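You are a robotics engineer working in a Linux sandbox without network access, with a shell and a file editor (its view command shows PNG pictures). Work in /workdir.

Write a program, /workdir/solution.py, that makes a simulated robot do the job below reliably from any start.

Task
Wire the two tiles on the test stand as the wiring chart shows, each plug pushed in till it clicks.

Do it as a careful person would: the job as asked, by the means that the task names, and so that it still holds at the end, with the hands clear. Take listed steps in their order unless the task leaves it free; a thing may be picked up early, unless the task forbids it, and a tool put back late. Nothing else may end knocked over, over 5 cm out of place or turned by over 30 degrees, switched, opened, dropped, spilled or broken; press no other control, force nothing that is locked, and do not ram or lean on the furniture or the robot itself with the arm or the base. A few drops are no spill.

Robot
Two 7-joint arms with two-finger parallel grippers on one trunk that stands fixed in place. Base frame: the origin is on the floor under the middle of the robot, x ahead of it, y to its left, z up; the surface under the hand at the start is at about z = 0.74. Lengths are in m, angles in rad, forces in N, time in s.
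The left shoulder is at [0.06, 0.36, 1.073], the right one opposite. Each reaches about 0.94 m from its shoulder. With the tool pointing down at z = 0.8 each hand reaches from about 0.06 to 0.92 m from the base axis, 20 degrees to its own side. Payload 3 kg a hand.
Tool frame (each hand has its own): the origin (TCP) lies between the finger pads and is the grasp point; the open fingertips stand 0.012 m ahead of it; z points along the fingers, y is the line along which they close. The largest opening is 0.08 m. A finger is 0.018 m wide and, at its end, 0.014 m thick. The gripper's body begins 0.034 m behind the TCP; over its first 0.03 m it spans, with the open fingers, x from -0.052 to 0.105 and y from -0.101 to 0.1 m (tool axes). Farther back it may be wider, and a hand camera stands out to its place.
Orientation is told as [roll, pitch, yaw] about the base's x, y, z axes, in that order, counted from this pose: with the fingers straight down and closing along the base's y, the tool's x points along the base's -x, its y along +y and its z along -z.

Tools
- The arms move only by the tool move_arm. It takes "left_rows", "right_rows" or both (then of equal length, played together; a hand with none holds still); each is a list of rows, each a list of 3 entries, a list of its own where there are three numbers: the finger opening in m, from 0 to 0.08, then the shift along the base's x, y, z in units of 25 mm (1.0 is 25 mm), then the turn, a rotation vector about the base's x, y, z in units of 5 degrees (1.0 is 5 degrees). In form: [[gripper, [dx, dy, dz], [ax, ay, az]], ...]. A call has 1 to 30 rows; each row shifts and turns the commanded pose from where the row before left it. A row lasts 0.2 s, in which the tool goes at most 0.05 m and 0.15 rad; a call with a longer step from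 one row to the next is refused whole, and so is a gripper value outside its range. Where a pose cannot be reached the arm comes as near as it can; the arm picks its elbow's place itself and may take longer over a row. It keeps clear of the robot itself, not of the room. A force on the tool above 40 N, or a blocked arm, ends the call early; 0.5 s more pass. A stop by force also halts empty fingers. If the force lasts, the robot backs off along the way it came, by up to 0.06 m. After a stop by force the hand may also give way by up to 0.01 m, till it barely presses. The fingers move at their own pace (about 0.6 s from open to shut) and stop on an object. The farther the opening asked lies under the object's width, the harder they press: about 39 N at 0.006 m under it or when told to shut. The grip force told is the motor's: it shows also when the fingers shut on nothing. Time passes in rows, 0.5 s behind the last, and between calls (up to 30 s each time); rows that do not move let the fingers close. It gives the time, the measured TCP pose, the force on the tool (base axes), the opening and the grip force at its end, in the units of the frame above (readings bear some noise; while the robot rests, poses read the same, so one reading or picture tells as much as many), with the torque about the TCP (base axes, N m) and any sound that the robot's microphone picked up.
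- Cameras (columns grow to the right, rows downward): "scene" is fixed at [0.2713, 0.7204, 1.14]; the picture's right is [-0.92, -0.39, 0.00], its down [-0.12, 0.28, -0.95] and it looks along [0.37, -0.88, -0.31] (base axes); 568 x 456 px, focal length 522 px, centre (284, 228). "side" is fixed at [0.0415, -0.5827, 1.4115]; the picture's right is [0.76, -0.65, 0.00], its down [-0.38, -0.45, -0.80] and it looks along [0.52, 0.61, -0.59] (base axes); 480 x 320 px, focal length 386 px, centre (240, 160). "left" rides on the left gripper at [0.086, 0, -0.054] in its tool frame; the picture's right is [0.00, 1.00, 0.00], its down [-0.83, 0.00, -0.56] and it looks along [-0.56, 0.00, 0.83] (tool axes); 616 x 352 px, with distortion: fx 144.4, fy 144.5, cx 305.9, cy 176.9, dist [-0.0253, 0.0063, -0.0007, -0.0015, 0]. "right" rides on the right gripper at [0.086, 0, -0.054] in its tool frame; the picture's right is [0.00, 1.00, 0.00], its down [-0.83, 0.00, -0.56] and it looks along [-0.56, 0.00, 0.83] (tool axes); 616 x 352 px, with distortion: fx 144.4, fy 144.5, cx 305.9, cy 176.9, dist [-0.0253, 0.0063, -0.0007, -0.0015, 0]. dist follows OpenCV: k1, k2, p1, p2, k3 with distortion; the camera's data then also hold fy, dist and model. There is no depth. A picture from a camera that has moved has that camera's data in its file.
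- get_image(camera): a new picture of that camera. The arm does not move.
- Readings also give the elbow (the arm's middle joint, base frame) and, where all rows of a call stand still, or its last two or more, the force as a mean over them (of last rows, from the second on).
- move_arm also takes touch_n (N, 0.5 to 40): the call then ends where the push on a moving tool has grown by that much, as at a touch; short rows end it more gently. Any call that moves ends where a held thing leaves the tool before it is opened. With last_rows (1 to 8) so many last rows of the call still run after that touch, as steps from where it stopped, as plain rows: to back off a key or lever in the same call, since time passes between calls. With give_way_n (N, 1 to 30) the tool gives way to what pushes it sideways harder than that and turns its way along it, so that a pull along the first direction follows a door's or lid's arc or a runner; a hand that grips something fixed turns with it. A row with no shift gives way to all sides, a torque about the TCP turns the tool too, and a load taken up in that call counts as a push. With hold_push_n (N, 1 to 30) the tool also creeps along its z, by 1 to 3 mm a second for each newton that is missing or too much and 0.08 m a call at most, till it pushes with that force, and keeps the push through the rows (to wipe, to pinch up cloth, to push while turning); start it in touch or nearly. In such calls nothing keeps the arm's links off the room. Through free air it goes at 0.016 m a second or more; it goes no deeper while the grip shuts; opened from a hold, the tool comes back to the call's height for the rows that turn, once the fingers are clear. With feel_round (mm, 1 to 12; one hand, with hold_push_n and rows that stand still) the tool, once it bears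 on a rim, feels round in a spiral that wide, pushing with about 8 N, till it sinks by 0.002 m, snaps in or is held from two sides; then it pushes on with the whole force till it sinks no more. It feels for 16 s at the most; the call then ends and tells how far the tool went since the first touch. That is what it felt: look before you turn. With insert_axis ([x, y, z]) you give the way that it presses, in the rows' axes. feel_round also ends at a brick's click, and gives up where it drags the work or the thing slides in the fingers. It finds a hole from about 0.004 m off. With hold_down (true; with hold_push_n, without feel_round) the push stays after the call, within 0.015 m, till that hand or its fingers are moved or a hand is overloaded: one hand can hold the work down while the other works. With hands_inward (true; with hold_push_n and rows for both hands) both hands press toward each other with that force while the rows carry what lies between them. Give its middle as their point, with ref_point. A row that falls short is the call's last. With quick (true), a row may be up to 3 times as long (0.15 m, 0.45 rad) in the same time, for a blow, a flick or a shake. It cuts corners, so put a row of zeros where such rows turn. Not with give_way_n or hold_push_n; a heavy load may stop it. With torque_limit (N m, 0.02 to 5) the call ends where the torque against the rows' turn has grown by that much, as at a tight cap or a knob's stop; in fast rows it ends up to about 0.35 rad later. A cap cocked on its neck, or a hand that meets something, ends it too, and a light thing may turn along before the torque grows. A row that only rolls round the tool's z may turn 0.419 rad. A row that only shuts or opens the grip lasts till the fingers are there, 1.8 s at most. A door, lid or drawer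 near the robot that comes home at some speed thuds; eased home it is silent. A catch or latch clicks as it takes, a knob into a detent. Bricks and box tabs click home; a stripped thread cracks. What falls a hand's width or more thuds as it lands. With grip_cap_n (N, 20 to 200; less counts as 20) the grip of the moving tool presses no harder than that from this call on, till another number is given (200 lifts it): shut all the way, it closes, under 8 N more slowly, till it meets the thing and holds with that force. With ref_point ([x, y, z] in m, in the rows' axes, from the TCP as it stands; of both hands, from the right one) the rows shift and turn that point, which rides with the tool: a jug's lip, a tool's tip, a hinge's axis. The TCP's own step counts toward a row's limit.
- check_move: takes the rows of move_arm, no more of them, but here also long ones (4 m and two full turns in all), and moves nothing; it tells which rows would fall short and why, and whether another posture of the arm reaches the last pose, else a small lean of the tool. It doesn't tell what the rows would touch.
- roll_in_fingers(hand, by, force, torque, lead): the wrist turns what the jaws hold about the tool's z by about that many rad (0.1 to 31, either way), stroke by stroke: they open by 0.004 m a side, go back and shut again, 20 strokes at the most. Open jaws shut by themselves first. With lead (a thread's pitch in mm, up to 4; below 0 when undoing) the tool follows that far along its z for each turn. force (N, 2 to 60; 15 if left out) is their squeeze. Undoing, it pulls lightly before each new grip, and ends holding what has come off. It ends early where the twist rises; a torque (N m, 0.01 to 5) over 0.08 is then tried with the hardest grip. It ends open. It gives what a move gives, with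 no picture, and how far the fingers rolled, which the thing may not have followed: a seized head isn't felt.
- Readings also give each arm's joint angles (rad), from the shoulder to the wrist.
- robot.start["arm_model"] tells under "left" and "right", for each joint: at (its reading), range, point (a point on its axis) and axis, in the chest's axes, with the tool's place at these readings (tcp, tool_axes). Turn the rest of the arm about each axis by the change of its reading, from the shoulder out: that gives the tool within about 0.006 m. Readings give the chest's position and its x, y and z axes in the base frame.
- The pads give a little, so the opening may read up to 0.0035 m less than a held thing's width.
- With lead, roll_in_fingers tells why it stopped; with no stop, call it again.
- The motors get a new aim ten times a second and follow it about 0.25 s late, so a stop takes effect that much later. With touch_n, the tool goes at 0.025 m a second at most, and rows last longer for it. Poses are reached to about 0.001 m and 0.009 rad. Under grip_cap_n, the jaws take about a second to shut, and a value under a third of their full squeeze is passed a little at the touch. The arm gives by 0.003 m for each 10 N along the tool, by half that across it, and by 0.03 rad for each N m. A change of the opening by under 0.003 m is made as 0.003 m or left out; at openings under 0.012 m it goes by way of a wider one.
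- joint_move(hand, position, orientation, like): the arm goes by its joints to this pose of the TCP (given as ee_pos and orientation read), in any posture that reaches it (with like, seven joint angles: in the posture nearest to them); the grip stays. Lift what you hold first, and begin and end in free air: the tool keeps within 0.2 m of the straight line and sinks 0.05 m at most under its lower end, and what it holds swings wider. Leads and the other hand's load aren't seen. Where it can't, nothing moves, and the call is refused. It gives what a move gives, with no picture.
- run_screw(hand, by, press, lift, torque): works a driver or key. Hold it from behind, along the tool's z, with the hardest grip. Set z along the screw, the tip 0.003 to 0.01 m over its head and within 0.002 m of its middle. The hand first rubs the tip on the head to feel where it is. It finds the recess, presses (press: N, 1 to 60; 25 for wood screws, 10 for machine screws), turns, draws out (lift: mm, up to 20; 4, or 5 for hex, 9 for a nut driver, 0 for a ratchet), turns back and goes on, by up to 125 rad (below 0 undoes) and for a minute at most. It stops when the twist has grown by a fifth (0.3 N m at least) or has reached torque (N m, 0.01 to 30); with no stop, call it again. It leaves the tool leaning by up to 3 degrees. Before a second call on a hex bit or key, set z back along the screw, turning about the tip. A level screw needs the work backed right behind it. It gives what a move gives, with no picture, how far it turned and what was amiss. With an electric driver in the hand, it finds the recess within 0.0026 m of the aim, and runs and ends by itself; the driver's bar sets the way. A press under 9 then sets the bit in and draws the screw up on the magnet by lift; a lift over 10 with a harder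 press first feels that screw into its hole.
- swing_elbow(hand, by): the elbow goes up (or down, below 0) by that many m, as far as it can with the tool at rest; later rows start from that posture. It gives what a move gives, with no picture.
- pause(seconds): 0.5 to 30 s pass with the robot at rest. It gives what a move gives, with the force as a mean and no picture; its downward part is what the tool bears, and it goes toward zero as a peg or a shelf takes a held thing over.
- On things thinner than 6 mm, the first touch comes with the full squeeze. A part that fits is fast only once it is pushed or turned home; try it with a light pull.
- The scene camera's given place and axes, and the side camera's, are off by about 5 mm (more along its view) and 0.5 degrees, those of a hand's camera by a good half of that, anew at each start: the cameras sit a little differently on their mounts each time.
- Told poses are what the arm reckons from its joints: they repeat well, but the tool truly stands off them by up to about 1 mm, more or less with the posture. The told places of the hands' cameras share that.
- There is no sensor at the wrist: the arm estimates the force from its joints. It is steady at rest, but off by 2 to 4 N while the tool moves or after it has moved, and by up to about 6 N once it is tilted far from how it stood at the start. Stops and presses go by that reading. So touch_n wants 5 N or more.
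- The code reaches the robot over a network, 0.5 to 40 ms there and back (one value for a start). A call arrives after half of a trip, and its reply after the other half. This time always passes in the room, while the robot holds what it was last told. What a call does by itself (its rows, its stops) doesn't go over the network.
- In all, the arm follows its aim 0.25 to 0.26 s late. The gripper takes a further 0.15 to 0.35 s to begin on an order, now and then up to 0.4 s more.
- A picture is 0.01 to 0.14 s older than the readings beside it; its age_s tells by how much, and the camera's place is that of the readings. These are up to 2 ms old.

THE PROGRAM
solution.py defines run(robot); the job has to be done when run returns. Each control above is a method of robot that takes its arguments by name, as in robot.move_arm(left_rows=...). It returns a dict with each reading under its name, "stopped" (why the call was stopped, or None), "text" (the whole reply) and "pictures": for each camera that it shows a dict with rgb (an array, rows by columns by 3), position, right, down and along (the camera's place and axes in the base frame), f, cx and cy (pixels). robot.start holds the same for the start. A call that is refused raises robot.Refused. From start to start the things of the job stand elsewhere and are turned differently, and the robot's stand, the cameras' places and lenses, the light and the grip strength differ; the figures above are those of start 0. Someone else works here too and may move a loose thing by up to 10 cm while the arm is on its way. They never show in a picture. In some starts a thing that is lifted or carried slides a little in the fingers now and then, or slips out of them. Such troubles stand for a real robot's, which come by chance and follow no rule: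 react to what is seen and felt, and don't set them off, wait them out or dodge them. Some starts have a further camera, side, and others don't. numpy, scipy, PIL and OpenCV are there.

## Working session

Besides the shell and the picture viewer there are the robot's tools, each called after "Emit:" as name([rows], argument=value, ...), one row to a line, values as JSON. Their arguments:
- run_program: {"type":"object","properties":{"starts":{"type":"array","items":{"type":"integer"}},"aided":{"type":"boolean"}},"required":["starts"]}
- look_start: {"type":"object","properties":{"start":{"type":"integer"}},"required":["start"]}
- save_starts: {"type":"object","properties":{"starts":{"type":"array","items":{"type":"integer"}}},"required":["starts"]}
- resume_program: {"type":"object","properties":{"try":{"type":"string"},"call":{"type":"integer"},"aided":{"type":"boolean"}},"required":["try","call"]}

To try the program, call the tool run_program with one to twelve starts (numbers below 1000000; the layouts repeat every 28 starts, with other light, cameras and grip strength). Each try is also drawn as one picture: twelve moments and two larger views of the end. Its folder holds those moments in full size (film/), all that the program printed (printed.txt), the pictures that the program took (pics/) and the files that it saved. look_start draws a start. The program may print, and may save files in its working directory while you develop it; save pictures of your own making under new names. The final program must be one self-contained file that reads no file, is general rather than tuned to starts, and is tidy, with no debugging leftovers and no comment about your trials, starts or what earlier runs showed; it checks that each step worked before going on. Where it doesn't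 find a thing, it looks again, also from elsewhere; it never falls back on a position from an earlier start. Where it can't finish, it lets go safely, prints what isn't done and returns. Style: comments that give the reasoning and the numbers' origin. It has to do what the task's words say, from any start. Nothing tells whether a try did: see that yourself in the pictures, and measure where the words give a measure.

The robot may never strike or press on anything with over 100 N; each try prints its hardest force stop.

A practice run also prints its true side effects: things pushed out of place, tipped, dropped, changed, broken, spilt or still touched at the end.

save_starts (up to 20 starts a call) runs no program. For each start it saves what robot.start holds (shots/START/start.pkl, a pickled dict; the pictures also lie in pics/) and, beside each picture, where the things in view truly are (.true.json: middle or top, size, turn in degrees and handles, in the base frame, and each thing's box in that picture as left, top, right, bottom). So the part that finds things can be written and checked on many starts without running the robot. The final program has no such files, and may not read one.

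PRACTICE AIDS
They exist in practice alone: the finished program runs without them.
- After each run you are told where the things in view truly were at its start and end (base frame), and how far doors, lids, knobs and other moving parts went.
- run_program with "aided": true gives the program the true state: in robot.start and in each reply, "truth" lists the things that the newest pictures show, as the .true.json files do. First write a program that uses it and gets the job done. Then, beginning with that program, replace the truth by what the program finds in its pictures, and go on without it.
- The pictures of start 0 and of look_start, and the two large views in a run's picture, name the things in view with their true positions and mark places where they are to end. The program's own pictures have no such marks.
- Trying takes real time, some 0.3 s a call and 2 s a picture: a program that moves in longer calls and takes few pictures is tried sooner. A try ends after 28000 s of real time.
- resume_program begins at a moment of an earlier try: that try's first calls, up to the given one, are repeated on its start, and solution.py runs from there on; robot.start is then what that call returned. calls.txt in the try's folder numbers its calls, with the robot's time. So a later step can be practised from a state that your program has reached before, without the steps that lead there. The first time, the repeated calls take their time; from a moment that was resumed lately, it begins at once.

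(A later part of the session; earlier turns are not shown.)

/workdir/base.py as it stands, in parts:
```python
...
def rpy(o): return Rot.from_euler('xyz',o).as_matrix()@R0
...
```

Emit:
run_program(starts=[0], aided=true)

```text
start 0: the program ran to its end; ended at 21 s after 32 calls; force stops 0; side effects: none; picture: runs/004_start0/film.png
truly, at the start (base frame, m): power lead middle [0.429, 0.149, 0.743]; power plug middle [0.491, 0.235, 0.747], turned -63.0 degrees; power plug middle [0.535, 0.149, 0.747], turned -63.0 degrees; data lead middle [0.515, 0.081, 0.743]; data plug middle [0.609, 0.141, 0.747], turned -88.0 degrees; data plug middle [0.612, 0.045, 0.747], turned -88.0 degrees; data lead middle [0.504, -0.097, 0.743]; data plug middle [0.604, -0.056, 0.747], turned -94.0 degrees; data plug middle [0.597, -0.152, 0.747], turned -94.0 degrees; power lead middle [0.516, -0.362, 0.743]; power plug middle [0.585, -0.282, 0.747], turned -68.0 degrees; power plug middle [0.621, -0.371, 0.747], turned -68.0 degrees; tile test stand middle [0.731, -0.058, 0.801], turned -97.0 degrees; thumb nut middle [0.52, 0.418, 0.747], turned -90.0 degrees; thumb nut middle [0.59, 0.418, 0.747], turned -90.0 degrees
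truly, at the end (base frame, m): power lead middle [0.429, 0.149, 0.743]; power plug middle [0.491, 0.235, 0.747], turned -63.0 degrees; power plug middle [0.535, 0.149, 0.747], turned -63.0 degrees; data lead middle [0.515, 0.081, 0.743]; data plug middle [0.609, 0.141, 0.747], turned -88.0 degrees; data plug middle [0.612, 0.045, 0.747], turned -88.0 degrees; data lead middle [0.504, -0.097, 0.743]; data plug middle [0.604, -0.056, 0.747], turned -94.0 degrees; data plug middle [0.597, -0.152, 0.747], turned -94.0 degrees; power lead middle [0.516, -0.362, 0.743]; power plug middle [0.585, -0.282, 0.747], turned -68.0 degrees; power plug middle [0.621, -0.371, 0.747], turned -68.0 degrees; tile test stand middle [0.731, -0.058, 0.801], turned -97.0 degrees; thumb nut middle [0.59, 0.418, 0.747], turned -90.0 degrees; wiring chart middle [0.925, 0.041, 0.898], turned -89.0 degrees
go 1.5 [0.5007, 0.35, 0.9999] [-0.003, 0.002, -0.002] F [0.9, -0.3, 0.1] T [-0.04, 0.01, 0.09] w 0.0801 0.2 None None []
go 3.5 [0.6003, -0.0599, 0.9505] [-0.005, 0.002, -0.12] F [-2.8, 0.0, -0.8] T [-0.01, -0.22, 0.03] w 0.0801 0.1 None None []
go 4.9 [0.6197, -0.0444, 0.8292] [0.005, -0.346, -0.119] F [-1.2, -0.5, 0.4] T [-0.04, -0.02, 0.09] w 0.0801 0.1 None None []
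go 5.7 [0.6495, -0.0494, 0.8111] [0.002, -0.356, -0.126] F [-1.5, 0.7, 1.3] T [-0.11, 0.05, -0.15] w 0.0801 0.1 None None []
go 6.8 [0.6607, 0.0595, 0.809] [-0.005, -0.347, -0.128] F [-1.2, -1.3, 1.2] T [0.0, -0.04, -0.01] w 0.0801 0.0 None None []
go 8.8 [0.6346, -0.16, 0.8108] [0.002, -0.354, -0.117] F [-0.9, 0.5, 0.2] T [-0.1, -0.01, 0.04] w 0.0801 0.2 None None []
go 9.9 [0.6038, -0.056, 0.8001] [-0.002, -0.257, -0.068] F [-0.3, -1.3, 0.8] T [0.13, -0.01, 0.0] w 0.0801 0.1 None None []
go 10.6 [0.605, -0.0558, 0.7701] [0.005, -0.263, -0.069] F [-1.9, 0.6, 0.4] T [-0.13, -0.05, 0.02] w 0.0801 0.2 None None []
go 12.4 [0.5848, -0.282, 0.7999] [0.0, -0.265, 0.384] F [-1.8, -0.3, 0.3] T [0.15, -0.1, 0.12] w 0.0801 0.0 None None []
go 13.1 [0.585, -0.2819, 0.7698] [0.0, -0.257, 0.381] F [-0.5, 0.5, 1.8] T [-0.21, 0.06, -0.02] w 0.0801 0.0 None None []
go 14.9 [0.55, -0.1, 0.8996] [-0.005, 0.0, 0.002] F [-2.1, 0.1, 1.3] T [0.0, -0.21, 0.09] w 0.0801 0.2 None None []
go 18.0 [0.5502, 0.1193, 0.8994] [0.0, -0.347, -1.569] F [1.7, -1.7, 0.0] T [0.03, 0.28, 0.2] w 0.0801 0.0 None None []
go 19.4 [0.5509, 0.1406, 0.9304] [0.0, -0.789, -1.569] F [2.5, -3.0, -0.2] T [0.15, 0.09, -0.19] w 0.0801 0.0 None None []
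go 20.6 [0.5502, -0.1005, 0.9001] [0.002, 0.002, -0.004] F [-0.2, 1.3, 0.2] T [-0.12, 0.1, 0.0] w 0.0135 0.1 None None []
```

```bash
cd /workdir; cat > mont.py <<'E'
import sys,cv2,numpy as np,os
# mont.py out cols scale crop(x0,y0,x1,y1 or -) files...
out,cols,sc,crop=sys.argv[1],int(sys.argv[2]),float(sys.argv[3]),sys.argv[4]
ims=[]
for f in sys.argv[5:]:
    i=cv2.imread(f)
    if crop!='-':
        x0,y0,x1,y1=map(int,crop.split(',')); i=i[y0:y1,x0:x1]
    i=cv2.resize(i,None,fx=sc,fy=sc,interpolation=cv2.INTER_CUBIC if sc>1 else cv2.INTER_AREA)
    p=f.split('/')
    cv2.putText(i,(p[1] if len(p)>2 else '')+' '+p[-1][:-4],(3,12),0,0.42,(255,0,255),1); ims.append(i)
H=max(i.shape[0] for i in ims);W=max(i.shape[1] for i in ims)
rows=-(-len(ims)//cols);M=np.zeros((rows*H,cols*W,3),np.uint8)
for k,i in enumerate(ims): M[k//cols*H:k//cols*H+i.shape[0],k%cols*W:k%cols*W+i.shape[1]]=i
cv2.imwrite(out,M)
E
ls runs/004_start0/pics/*.png; python3 mont.py v/m.png 3 1 - $(ls runs/004_start0/pics/*right.png | tail -n +2 | head -9)
```

```text
runs/004_start0/pics/000_left.png
runs/004_start0/pics/000_right.png
runs/004_start0/pics/000_scene.png
runs/004_start0/pics/000_side.png
runs/004_start0/pics/003_right.png
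runs/004_start0/pics/005_right.png
runs/004_start0/pics/008_right.png
runs/004_start0/pics/009_side.png
runs/004_start0/pics/010_scene.png
runs/004_start0/pics/012_right.png
runs/004_start0/pics/014_right.png
runs/004_start0/pics/016_right.png
runs/004_start0/pics/018_right.png
runs/004_start0/pics/021_right.png
runs/004_start0/pics/023_right.png
runs/004_start0/pics/027_left.png
runs/004_start0/pics/028_right.png
runs/004_start0/pics/029_scene.png
runs/004_start0/pics/031_left.png
runs/004_start0/pics/033_left.png
runs/004_start0/pics/034_right.png
runs/004_start0/pics/035_scene.png
```

View /workdir/v/m.png

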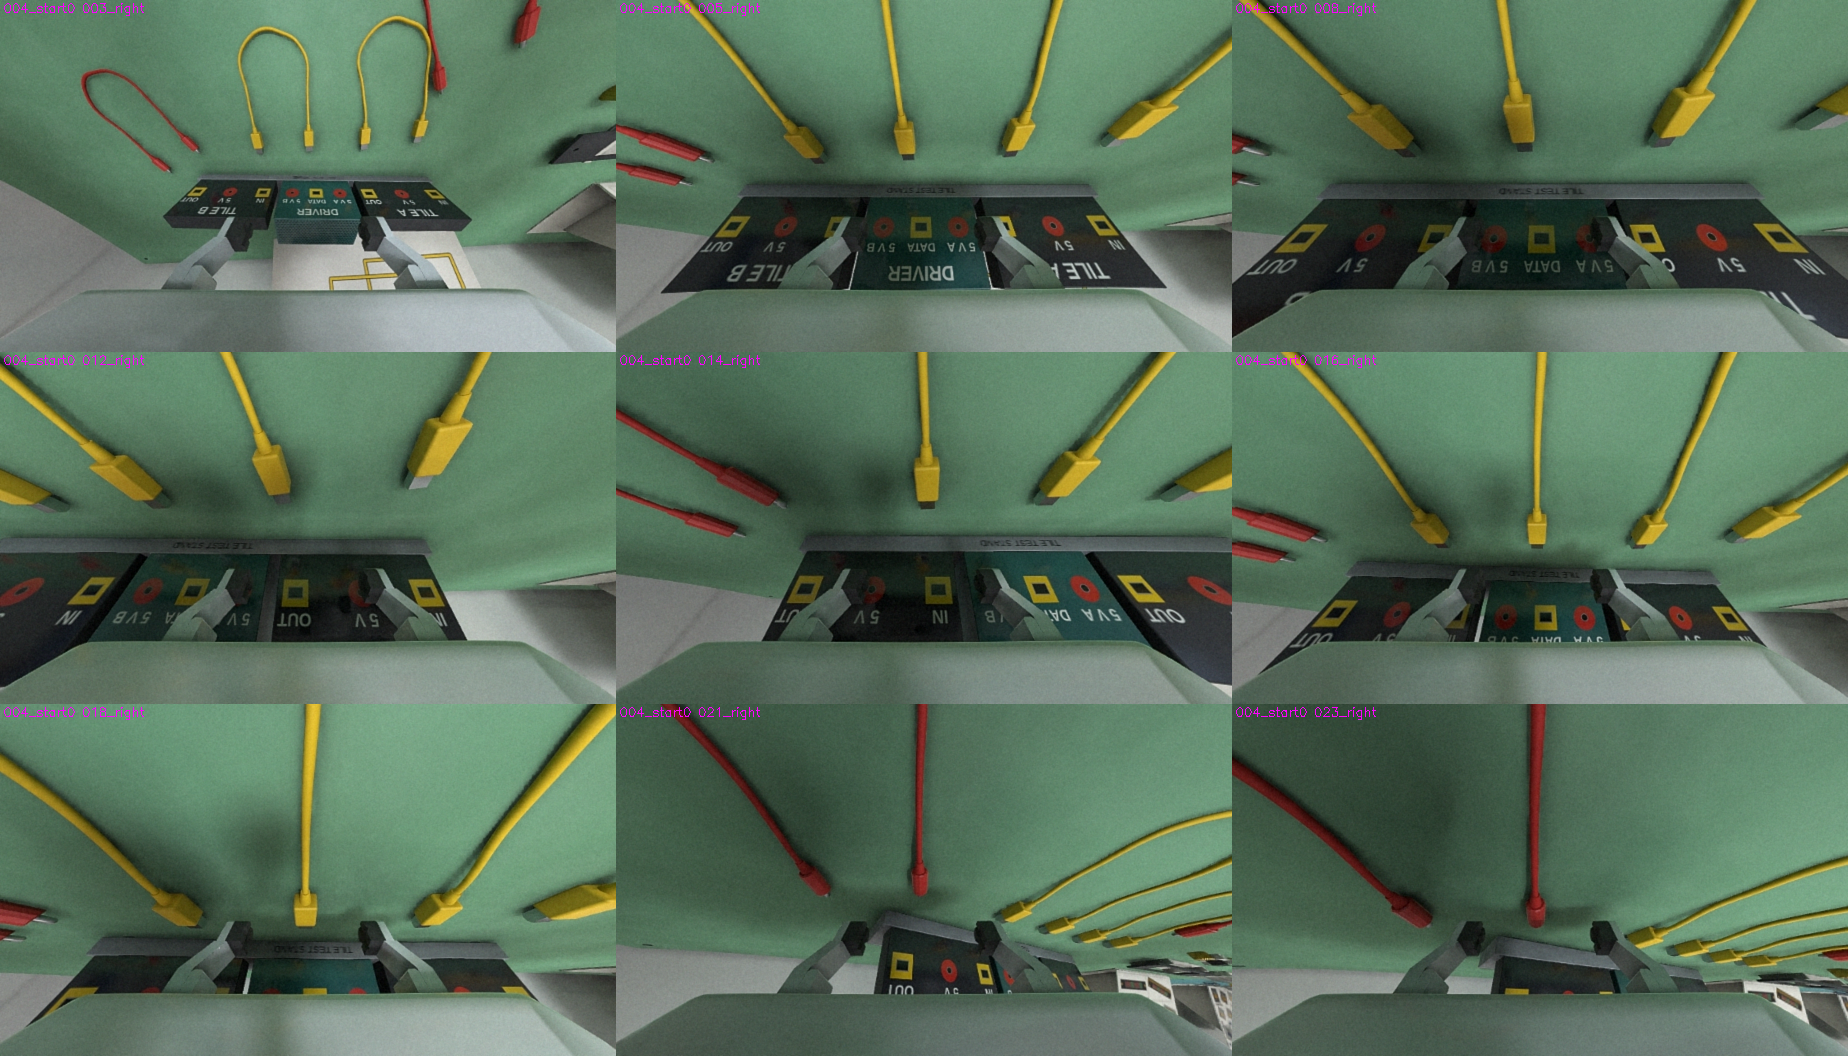

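```bash
cd /workdir; P=runs/004_start0/pics; python3 mont.py v/m.png 3 1.05 - $P/010_scene.png $P/029_scene.png $P/035_scene.png $P/027_left.png $P/031_left.png $P/034_right.png
```

```text
(no output)
```

View /workdir/v/m.png

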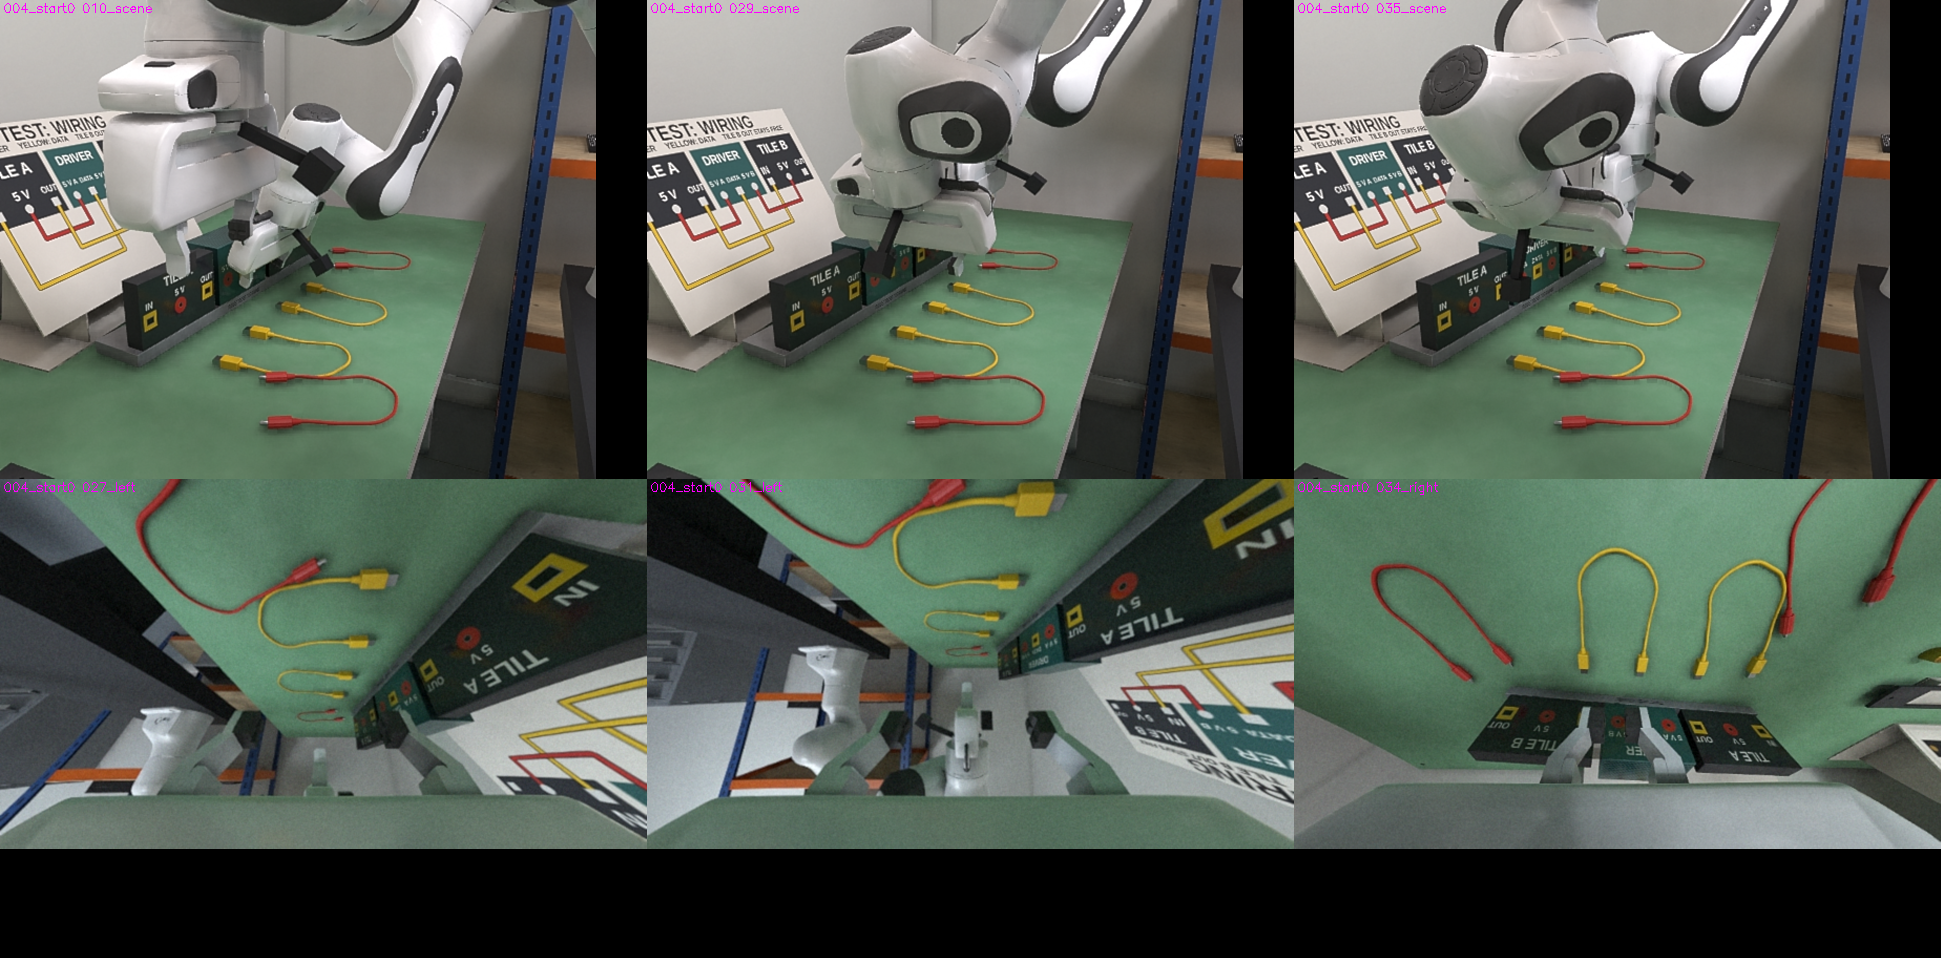

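```bash
cd /workdir; cat > geo.py <<'E'
import numpy as np,cv2,pickle,json
from base import *
def load(run,name):
    c=json.load(open(f'{run}/pics/{name}.json')); c['rgb']=cv2.imread(f'{run}/pics/{name}.png')[:,:,::-1].copy(); return c
def KD(c): return np.array([[c['f'],0,c['cx']],[0,c.get('fy',c['f']),c['cy']],[0,0,1.]]),np.array(c.get('dist',[0,0,0,0,0]),float)
def Rc(c):
    R=np.array([c['right'],c['down'],c['along']],float); u,_,v=np.linalg.svd(R); return u@v
def proj(c,P):
    P=np.asarray(P,float); q=(P-c['position'])@Rc(c).T
    x,y=q[...,0]/q[...,2],q[...,1]/q[...,2]; K,(k1,k2,p1,p2,k3)=KD(c); r=x*x+y*y; s=1+r*(k1+r*(k2+r*k3))
    return np.stack([(x*s+2*p1*x*y+p2*(r+2*x*x))*K[0,0]+K[0,2],(y*s+p1*(r+2*y*y)+2*p2*x*y)*K[1,1]+K[1,2]],-1)
def rays(c,uv):
    K,D=KD(c); n=cv2.undistortPointsIter(np.asarray(uv,float).reshape(-1,1,2),K,D,None,None,(3,30,1e-9)).reshape(-1,2)
    return np.c_[n,np.ones(len(n))]@Rc(c)
def rect(c,o,a,b,ra,rb,res):
    A,Bb=np.meshgrid(np.arange(ra[0],ra[1],res),np.arange(rb[0],rb[1],res))
    P=np.array(o)+A[...,None]*np.array(a)+Bb[...,None]*np.array(b)
    uv=proj(c,P).astype(np.float32); d=(P-c['position'])@np.array(c['along'])
    uv[d<0.01]=-10
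    return cv2.remap(c['rgb'],uv[...,0],uv[...,1],cv2.INTER_CUBIC)
E
python3 - <<'E'
from geo import *
run='runs/004_start0'
yaw=np.radians(-7); n=np.array([np.cos(yaw),np.sin(yaw),0]); r=np.array([np.sin(yaw),-np.cos(yaw),0])
ims=[]
for nm in ['003_right','005_right','008_right','012_right','014_right','000_scene']:
    c=load(run,nm)
    o=np.array([0.731,-0.058,0.801])-n*0.0425+n*0.003
    im=rect(c,o,r,[0,0,-1],(-0.26,0.26),(-0.03,0.03),0.0003)
    for k in range(-26,26): cv2.line(im,(int((k*0.01+0.26)/0.0003),0),(int((k*0.01+0.26)/0.0003),8 if k%5 else 20),(255,255,255),1)
    cv2.line(im,(0,100),(1800,100),(0,200,255),1)
    ims.append(im)
cv2.imwrite('v/m.png',np.vstack(ims)[:,:,::-1])
E
```

```text
(no output)
```

View /workdir/v/m.png

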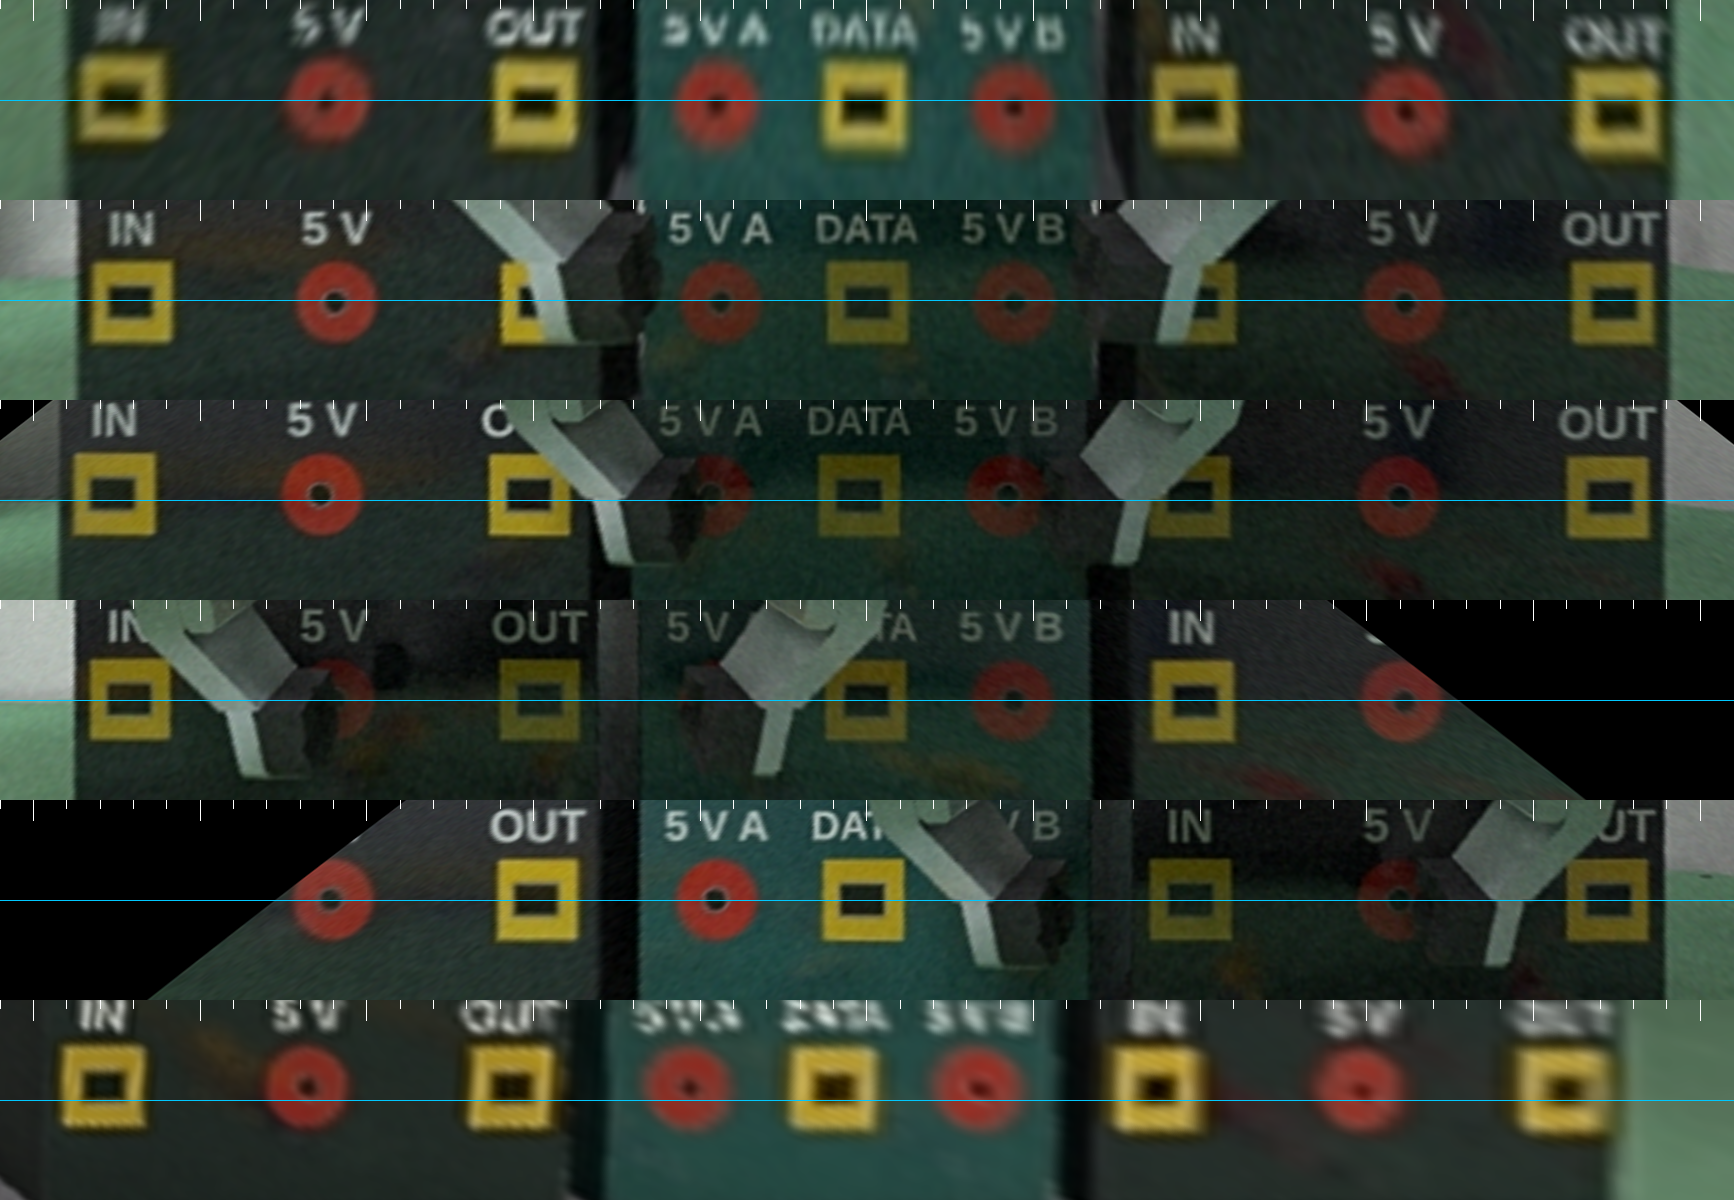

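```bash
cd /workdir; python3 - <<'E'
from geo import *
np.set_printoptions(precision=4,suppress=True,linewidth=200)
L=pickle.load(open('runs/004_start0/log.pkl','rb'))
last=None
def rel(c,r,h):
    p,R=np.array(r[h+'_ee_pos']),rpy(r[h+'_orientation'])
    Rm=Rc(c)@R
    a=np.radians(34.0); N=np.array([[0,1,0],[-np.cos(a),0,-np.sin(a)],[-np.sin(a),0,np.cos(a)]])
    return (c['position']-p)@R, np.degrees(Rot.from_matrix(Rm@N.T).as_rotvec())
for t,r in L:
    if 'left_ee_pos' in r: last=r
    for k,c in r.get('pictures',{}).items():
        if k in('left','right'): print(k,*rel(c,last,k),c['age_s'])
print()
ims=[]
for s in range(12):
    d=pickle.load(open(f'shots/{s}/start.pkl','rb'))
    for h in('left','right'):
        c=d['pictures'][h]; print(s,h,*rel(c,d,h),c['f'],c['fy'],c['cx'],c['cy'],c['dist'])
E
python3 mont.py v/m.png 4 1.6 155,195,455,305 $(for s in 0 1 2 3 4 5 6 7 8 9 10 11; do echo shots/$s/pics/000_left.png shots/$s/pics/000_right.png; done)
```

```text
right [ 0.0857  0.0012 -0.056 ] [0.2405 0.0957 0.0078] 0.106
right [ 0.0852  0.0012 -0.056 ] [ 0.1623  0.0952 -0.0053] 0.114
right [ 0.0853  0.001  -0.0556] [0.2066 0.072  0.0009] 0.113
right [ 0.0855  0.0008 -0.0555] [0.2502 0.0706 0.0476] 0.1
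right [ 0.0851  0.0008 -0.0559] [0.1764 0.1025 0.0283] 0.12
right [ 0.0852  0.001  -0.0557] [ 0.1556  0.026  -0.0155] 0.12
right [ 0.0855  0.0009 -0.0554] [ 0.2609  0.053  -0.0044] 0.119
right [ 0.0848  0.0002 -0.0554] [ 0.1729  0.0782 -0.0475] 0.088
right [ 0.0849  0.0008 -0.0555] [ 0.1717  0.0496 -0.0533] 0.11
left [ 0.086  -0.0013 -0.0541] [ 0.2683  0.0443 -0.0544] 0.108
right [ 0.0857  0.0013 -0.0556] [ 0.2468  0.1279 -0.0176] 0.099
left [ 0.0866 -0.0011 -0.054 ] [0.2669 0.055  0.0142] 0.095
left [ 0.0864 -0.0011 -0.054 ] [0.2084 0.0098 0.0148] 0.096
right [ 0.0857  0.0009 -0.0558] [0.1334 0.0343 0.002 ] 0.097

0 left [ 0.088  -0.0002 -0.0538] [ 0.1668  0.0694 -0.0195] 144.4 144.5 305.9 176.9 [-0.0253  0.0063 -0.0007 -0.0015  0.    ]
0 right [ 0.0856  0.0009 -0.056 ] [0.2001 0.0243 0.0079] 144.4 144.5 305.9 176.9 [-0.0253  0.0063 -0.0007 -0.0015  0.    ]
1 left [ 0.0869  0.0007 -0.0543] [ 0.1588 -0.1221  0.0459] 144.4 144.5 305.9 176.9 [-0.0253  0.0063 -0.0007 -0.0015  0.    ]
1 right [ 0.0854 -0.0002 -0.0557] [ 0.1668 -0.1174  0.0767] 144.4 144.5 305.9 176.9 [-0.0253  0.0063 -0.0007 -0.0015  0.    ]
2 left [ 0.0876  0.     -0.054 ] [0.2415 0.0346 0.0077] 144.4 144.5 305.9 176.9 [-0.0253  0.0063 -0.0007 -0.0015  0.    ]
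2 right [ 0.0857  0.0005 -0.0558] [ 0.3321 -0.0038  0.0611] 144.4 144.5 305.9 176.9 [-0.0253  0.0063 -0.0007 -0.0015  0.    ]
3 left [ 0.0872 -0.0006 -0.0541] [ 0.1382 -0.0077  0.01  ] 144.4 144.5 305.9 176.9 [-0.0253  0.0063 -0.0007 -0.0015  0.    ]
3 right [ 0.0854  0.0005 -0.0551] [ 0.178  -0.0391  0.0064] 144.4 144.5 305.9 176.9 [-0.0253  0.0063 -0.0007 -0.0015  0.    ]
4 left [ 0.0874  0.0007 -0.0541] [ 0.1636 -0.0675 -0.0727] 144.4 144.5 305.9 176.9 [-0.0253  0.0063 -0.0007 -0.0015  0.    ]
4 right [ 0.0852  0.0002 -0.056 ] [ 0.1827 -0.0814 -0.022 ] 144.4 144.5 305.9 176.9 [-0.0253  0.0063 -0.0007 -0.0015  0.    ]
5 left [ 0.0862  0.0012 -0.0538] [ 0.2351 -0.0114  0.0278] 144.4 144.5 305.9 176.9 [-0.0253  0.0063 -0.0007 -0.0015  0.    ]
5 right [ 0.0853 -0.0006 -0.0559] [ 0.1907 -0.0317  0.0632] 144.4 144.5 305.9 176.9 [-0.0253  0.0063 -0.0007 -0.0015  0.    ]
6 left [ 0.0853  0.0009 -0.0541] [0.2208 0.0493 0.1364] 144.4 144.5 305.9 176.9 [-0.0253  0.0063 -0.0007 -0.0015  0.    ]
6 right [ 0.0865 -0.0009 -0.0554] [0.2462 0.0004 0.143 ] 144.4 144.5 305.9 176.9 [-0.0253  0.0063 -0.0007 -0.0015  0.    ]
7 left [ 0.0871  0.0002 -0.054 ] [ 0.2448  0.0646 -0.0285] 144.4 144.5 305.9 176.9 [-0.0253  0.0063 -0.0007 -0.0015  0.    ]
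7 right [ 0.0855  0.0008 -0.0553] [ 0.2178 -0.0005 -0.0609] 144.4 144.5 305.9 176.9 [-0.0253  0.0063 -0.0007 -0.0015  0.    ]
8 left [ 0.0851 -0.0005 -0.054 ] [0.2207 0.0081 0.1305] 144.4 144.5 305.9 176.9 [-0.0253  0.0063 -0.0007 -0.0015  0.    ]
8 right [ 0.0869 -0.0002 -0.0555] [ 0.224  -0.0323 -0.0061] 144.4 144.5 305.9 176.9 [-0.0253  0.0063 -0.0007 -0.0015  0.    ]
9 left [ 0.0871 -0.0003 -0.0538] [ 0.1142 -0.0069  0.0309] 144.4 144.5 305.9 176.9 [-0.0253  0.0063 -0.0007 -0.0015  0.    ]
9 right [ 0.0857  0.001  -0.0558] [0.0603 0.0214 0.0279] 144.4 144.5 305.9 176.9 [-0.0253  0.0063 -0.0007 -0.0015  0.    ]
10 left [ 0.0866 -0.0014 -0.0536] [ 0.2242 -0.0901  0.0059] 144.4 144.5 305.9 176.9 [-0.0253  0.0063 -0.0007 -0.0015  0.    ]
10 right [ 0.0868  0.0012 -0.0558] [ 0.2002 -0.0277 -0.0332] 144.4 144.5 305.9 176.9 [-0.0253  0.0063 -0.0007 -0.0015  0.    ]
11 left [ 0.086   0.0011 -0.0538] [ 0.1835 -0.0015  0.0825] 144.4 144.5 305.9 176.9 [-0.0253  0.0063 -0.0007 -0.0015  0.    ]
11 right [ 0.0856 -0.0008 -0.0557] [ 0.2367 -0.0589  0.0586] 144.4 144.5 305.9 176.9 [-0.0253  0.0063 -0.0007 -0.0015  0.    ]
```

View /workdir/v/m.png

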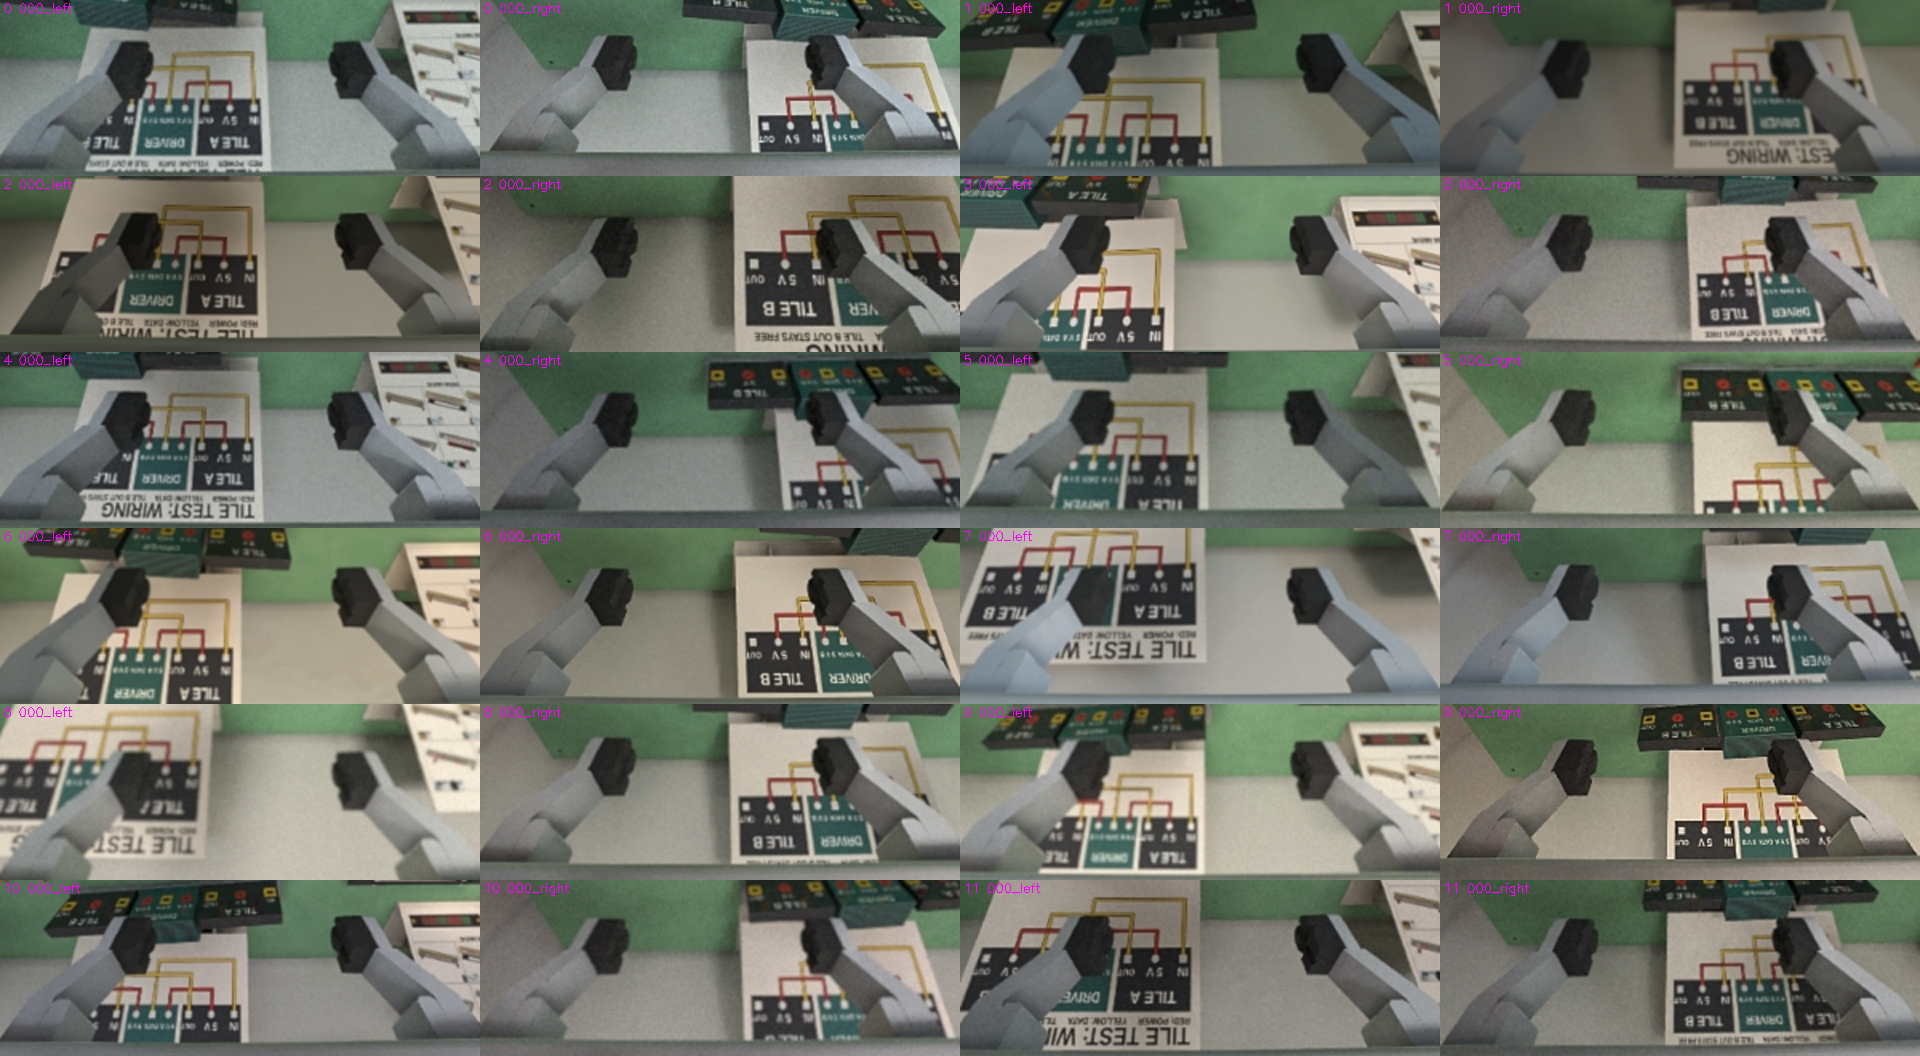

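```bash
cd /workdir; python3 - <<'E'
from geo import *
run='runs/004_start0'
ims=[]
def one(nm,p,yaw,z):
    c=load(run,nm); yaw=np.radians(yaw); n=np.array([np.cos(yaw),np.sin(yaw),0]); r=np.array([np.sin(yaw),-np.cos(yaw),0])
    im=rect(c,[p[0],p[1],z],n,r,(-0.04,0.04),(-0.02,0.02),0.000125)
    for k in range(-8,9):
        x=int((k*0.005+0.04)/0.000125); cv2.line(im,(x,0),(x,25 if k==0 else 10),(255,255,255),1)
    for k in range(-4,5):
        x=int((k*0.005+0.02)/0.000125); cv2.line(im,(0,x),(25 if k==0 else 10,x),(255,255,255),1)
    cv2.putText(im,f'{nm} z={z}',(30,310),0,0.5,(255,255,255)); ims.append(im)
for z in(0.754,0.751,0.747): one('014_right',(0.597,-0.152),-4,z)
for z in(0.754,0.751,0.747): one('012_right',(0.612,0.045),2,z)
for z in(0.754,0.751,0.747): one('014_right',(0.585,-0.282),22,z)
for z in(0.754,0.751,0.747): one('027_left',(0.535,0.149),27,z)
cv2.imwrite('v/m.png',np.vstack([np.hstack(ims[i:i+3]) for i in range(0,12,3)])[:,:,::-1])
E
```

```text
(no output)
```

View /workdir/v/m.png

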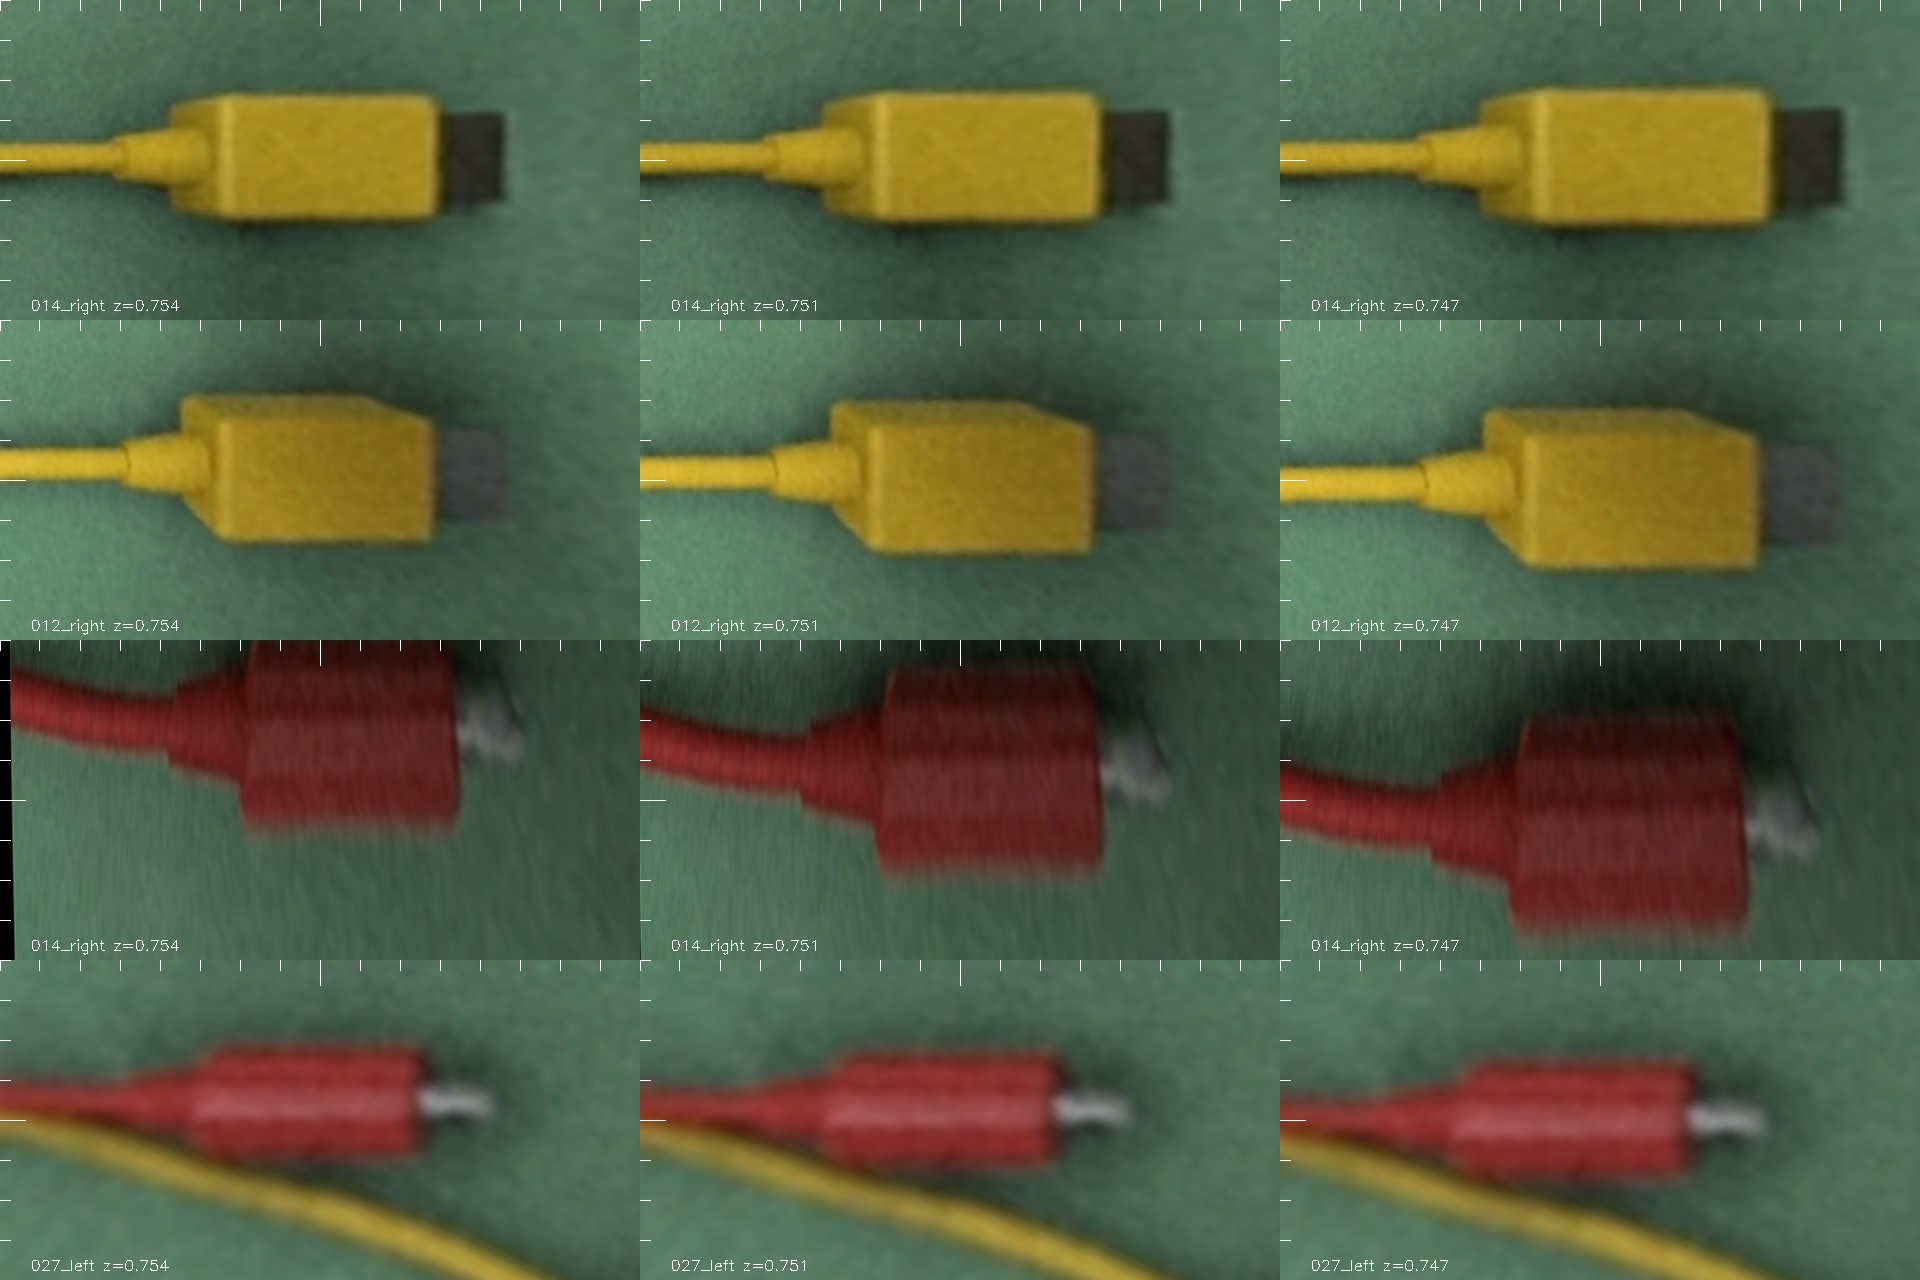

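```bash
cd /workdir; python3 - <<'E'
from geo import *
ims=[]
def one(c,p,dy,tag):
    im=rect(c,np.array(p)+[0,dy,0],[1,0,0],[0,0,-1],(-0.12,0.1),(-0.18,0.04),0.00045)
    for k in range(-12,11):
        x=int((k*0.01+0.12)/0.00045); cv2.line(im,(x,0),(x,600 if k%5==0 else 10),(255,255,0),1)
    for k in range(-18,5):
        x=int((k*0.01+0.18)/0.00045); cv2.line(im,(0,x),(600 if k%5==0 else 10,x),(255,255,0),1)
    cv2.putText(im,tag,(30,470),0,0.5,(255,255,255)); ims.append(im)
for s,h in((25,'right'),(3,'right'),(18,'right'),(17,'left'),(6,'left'),(24,'left'),(1,'left')):
    d=pickle.load(open(f'shots/{s}/start.pkl','rb')); one(d['pictures']['scene'],d[h+'_ee_pos'],0,f'{s} {h}')
one(load('runs/004_start0','031_left'),[0.55,-0.1,0.8996],0,'031')
cv2.imwrite('v/m.png',np.vstack([np.hstack(ims[i:i+4]) for i in range(0,8,4)])[:,:,::-1])
E
```

```text
(no output)
```

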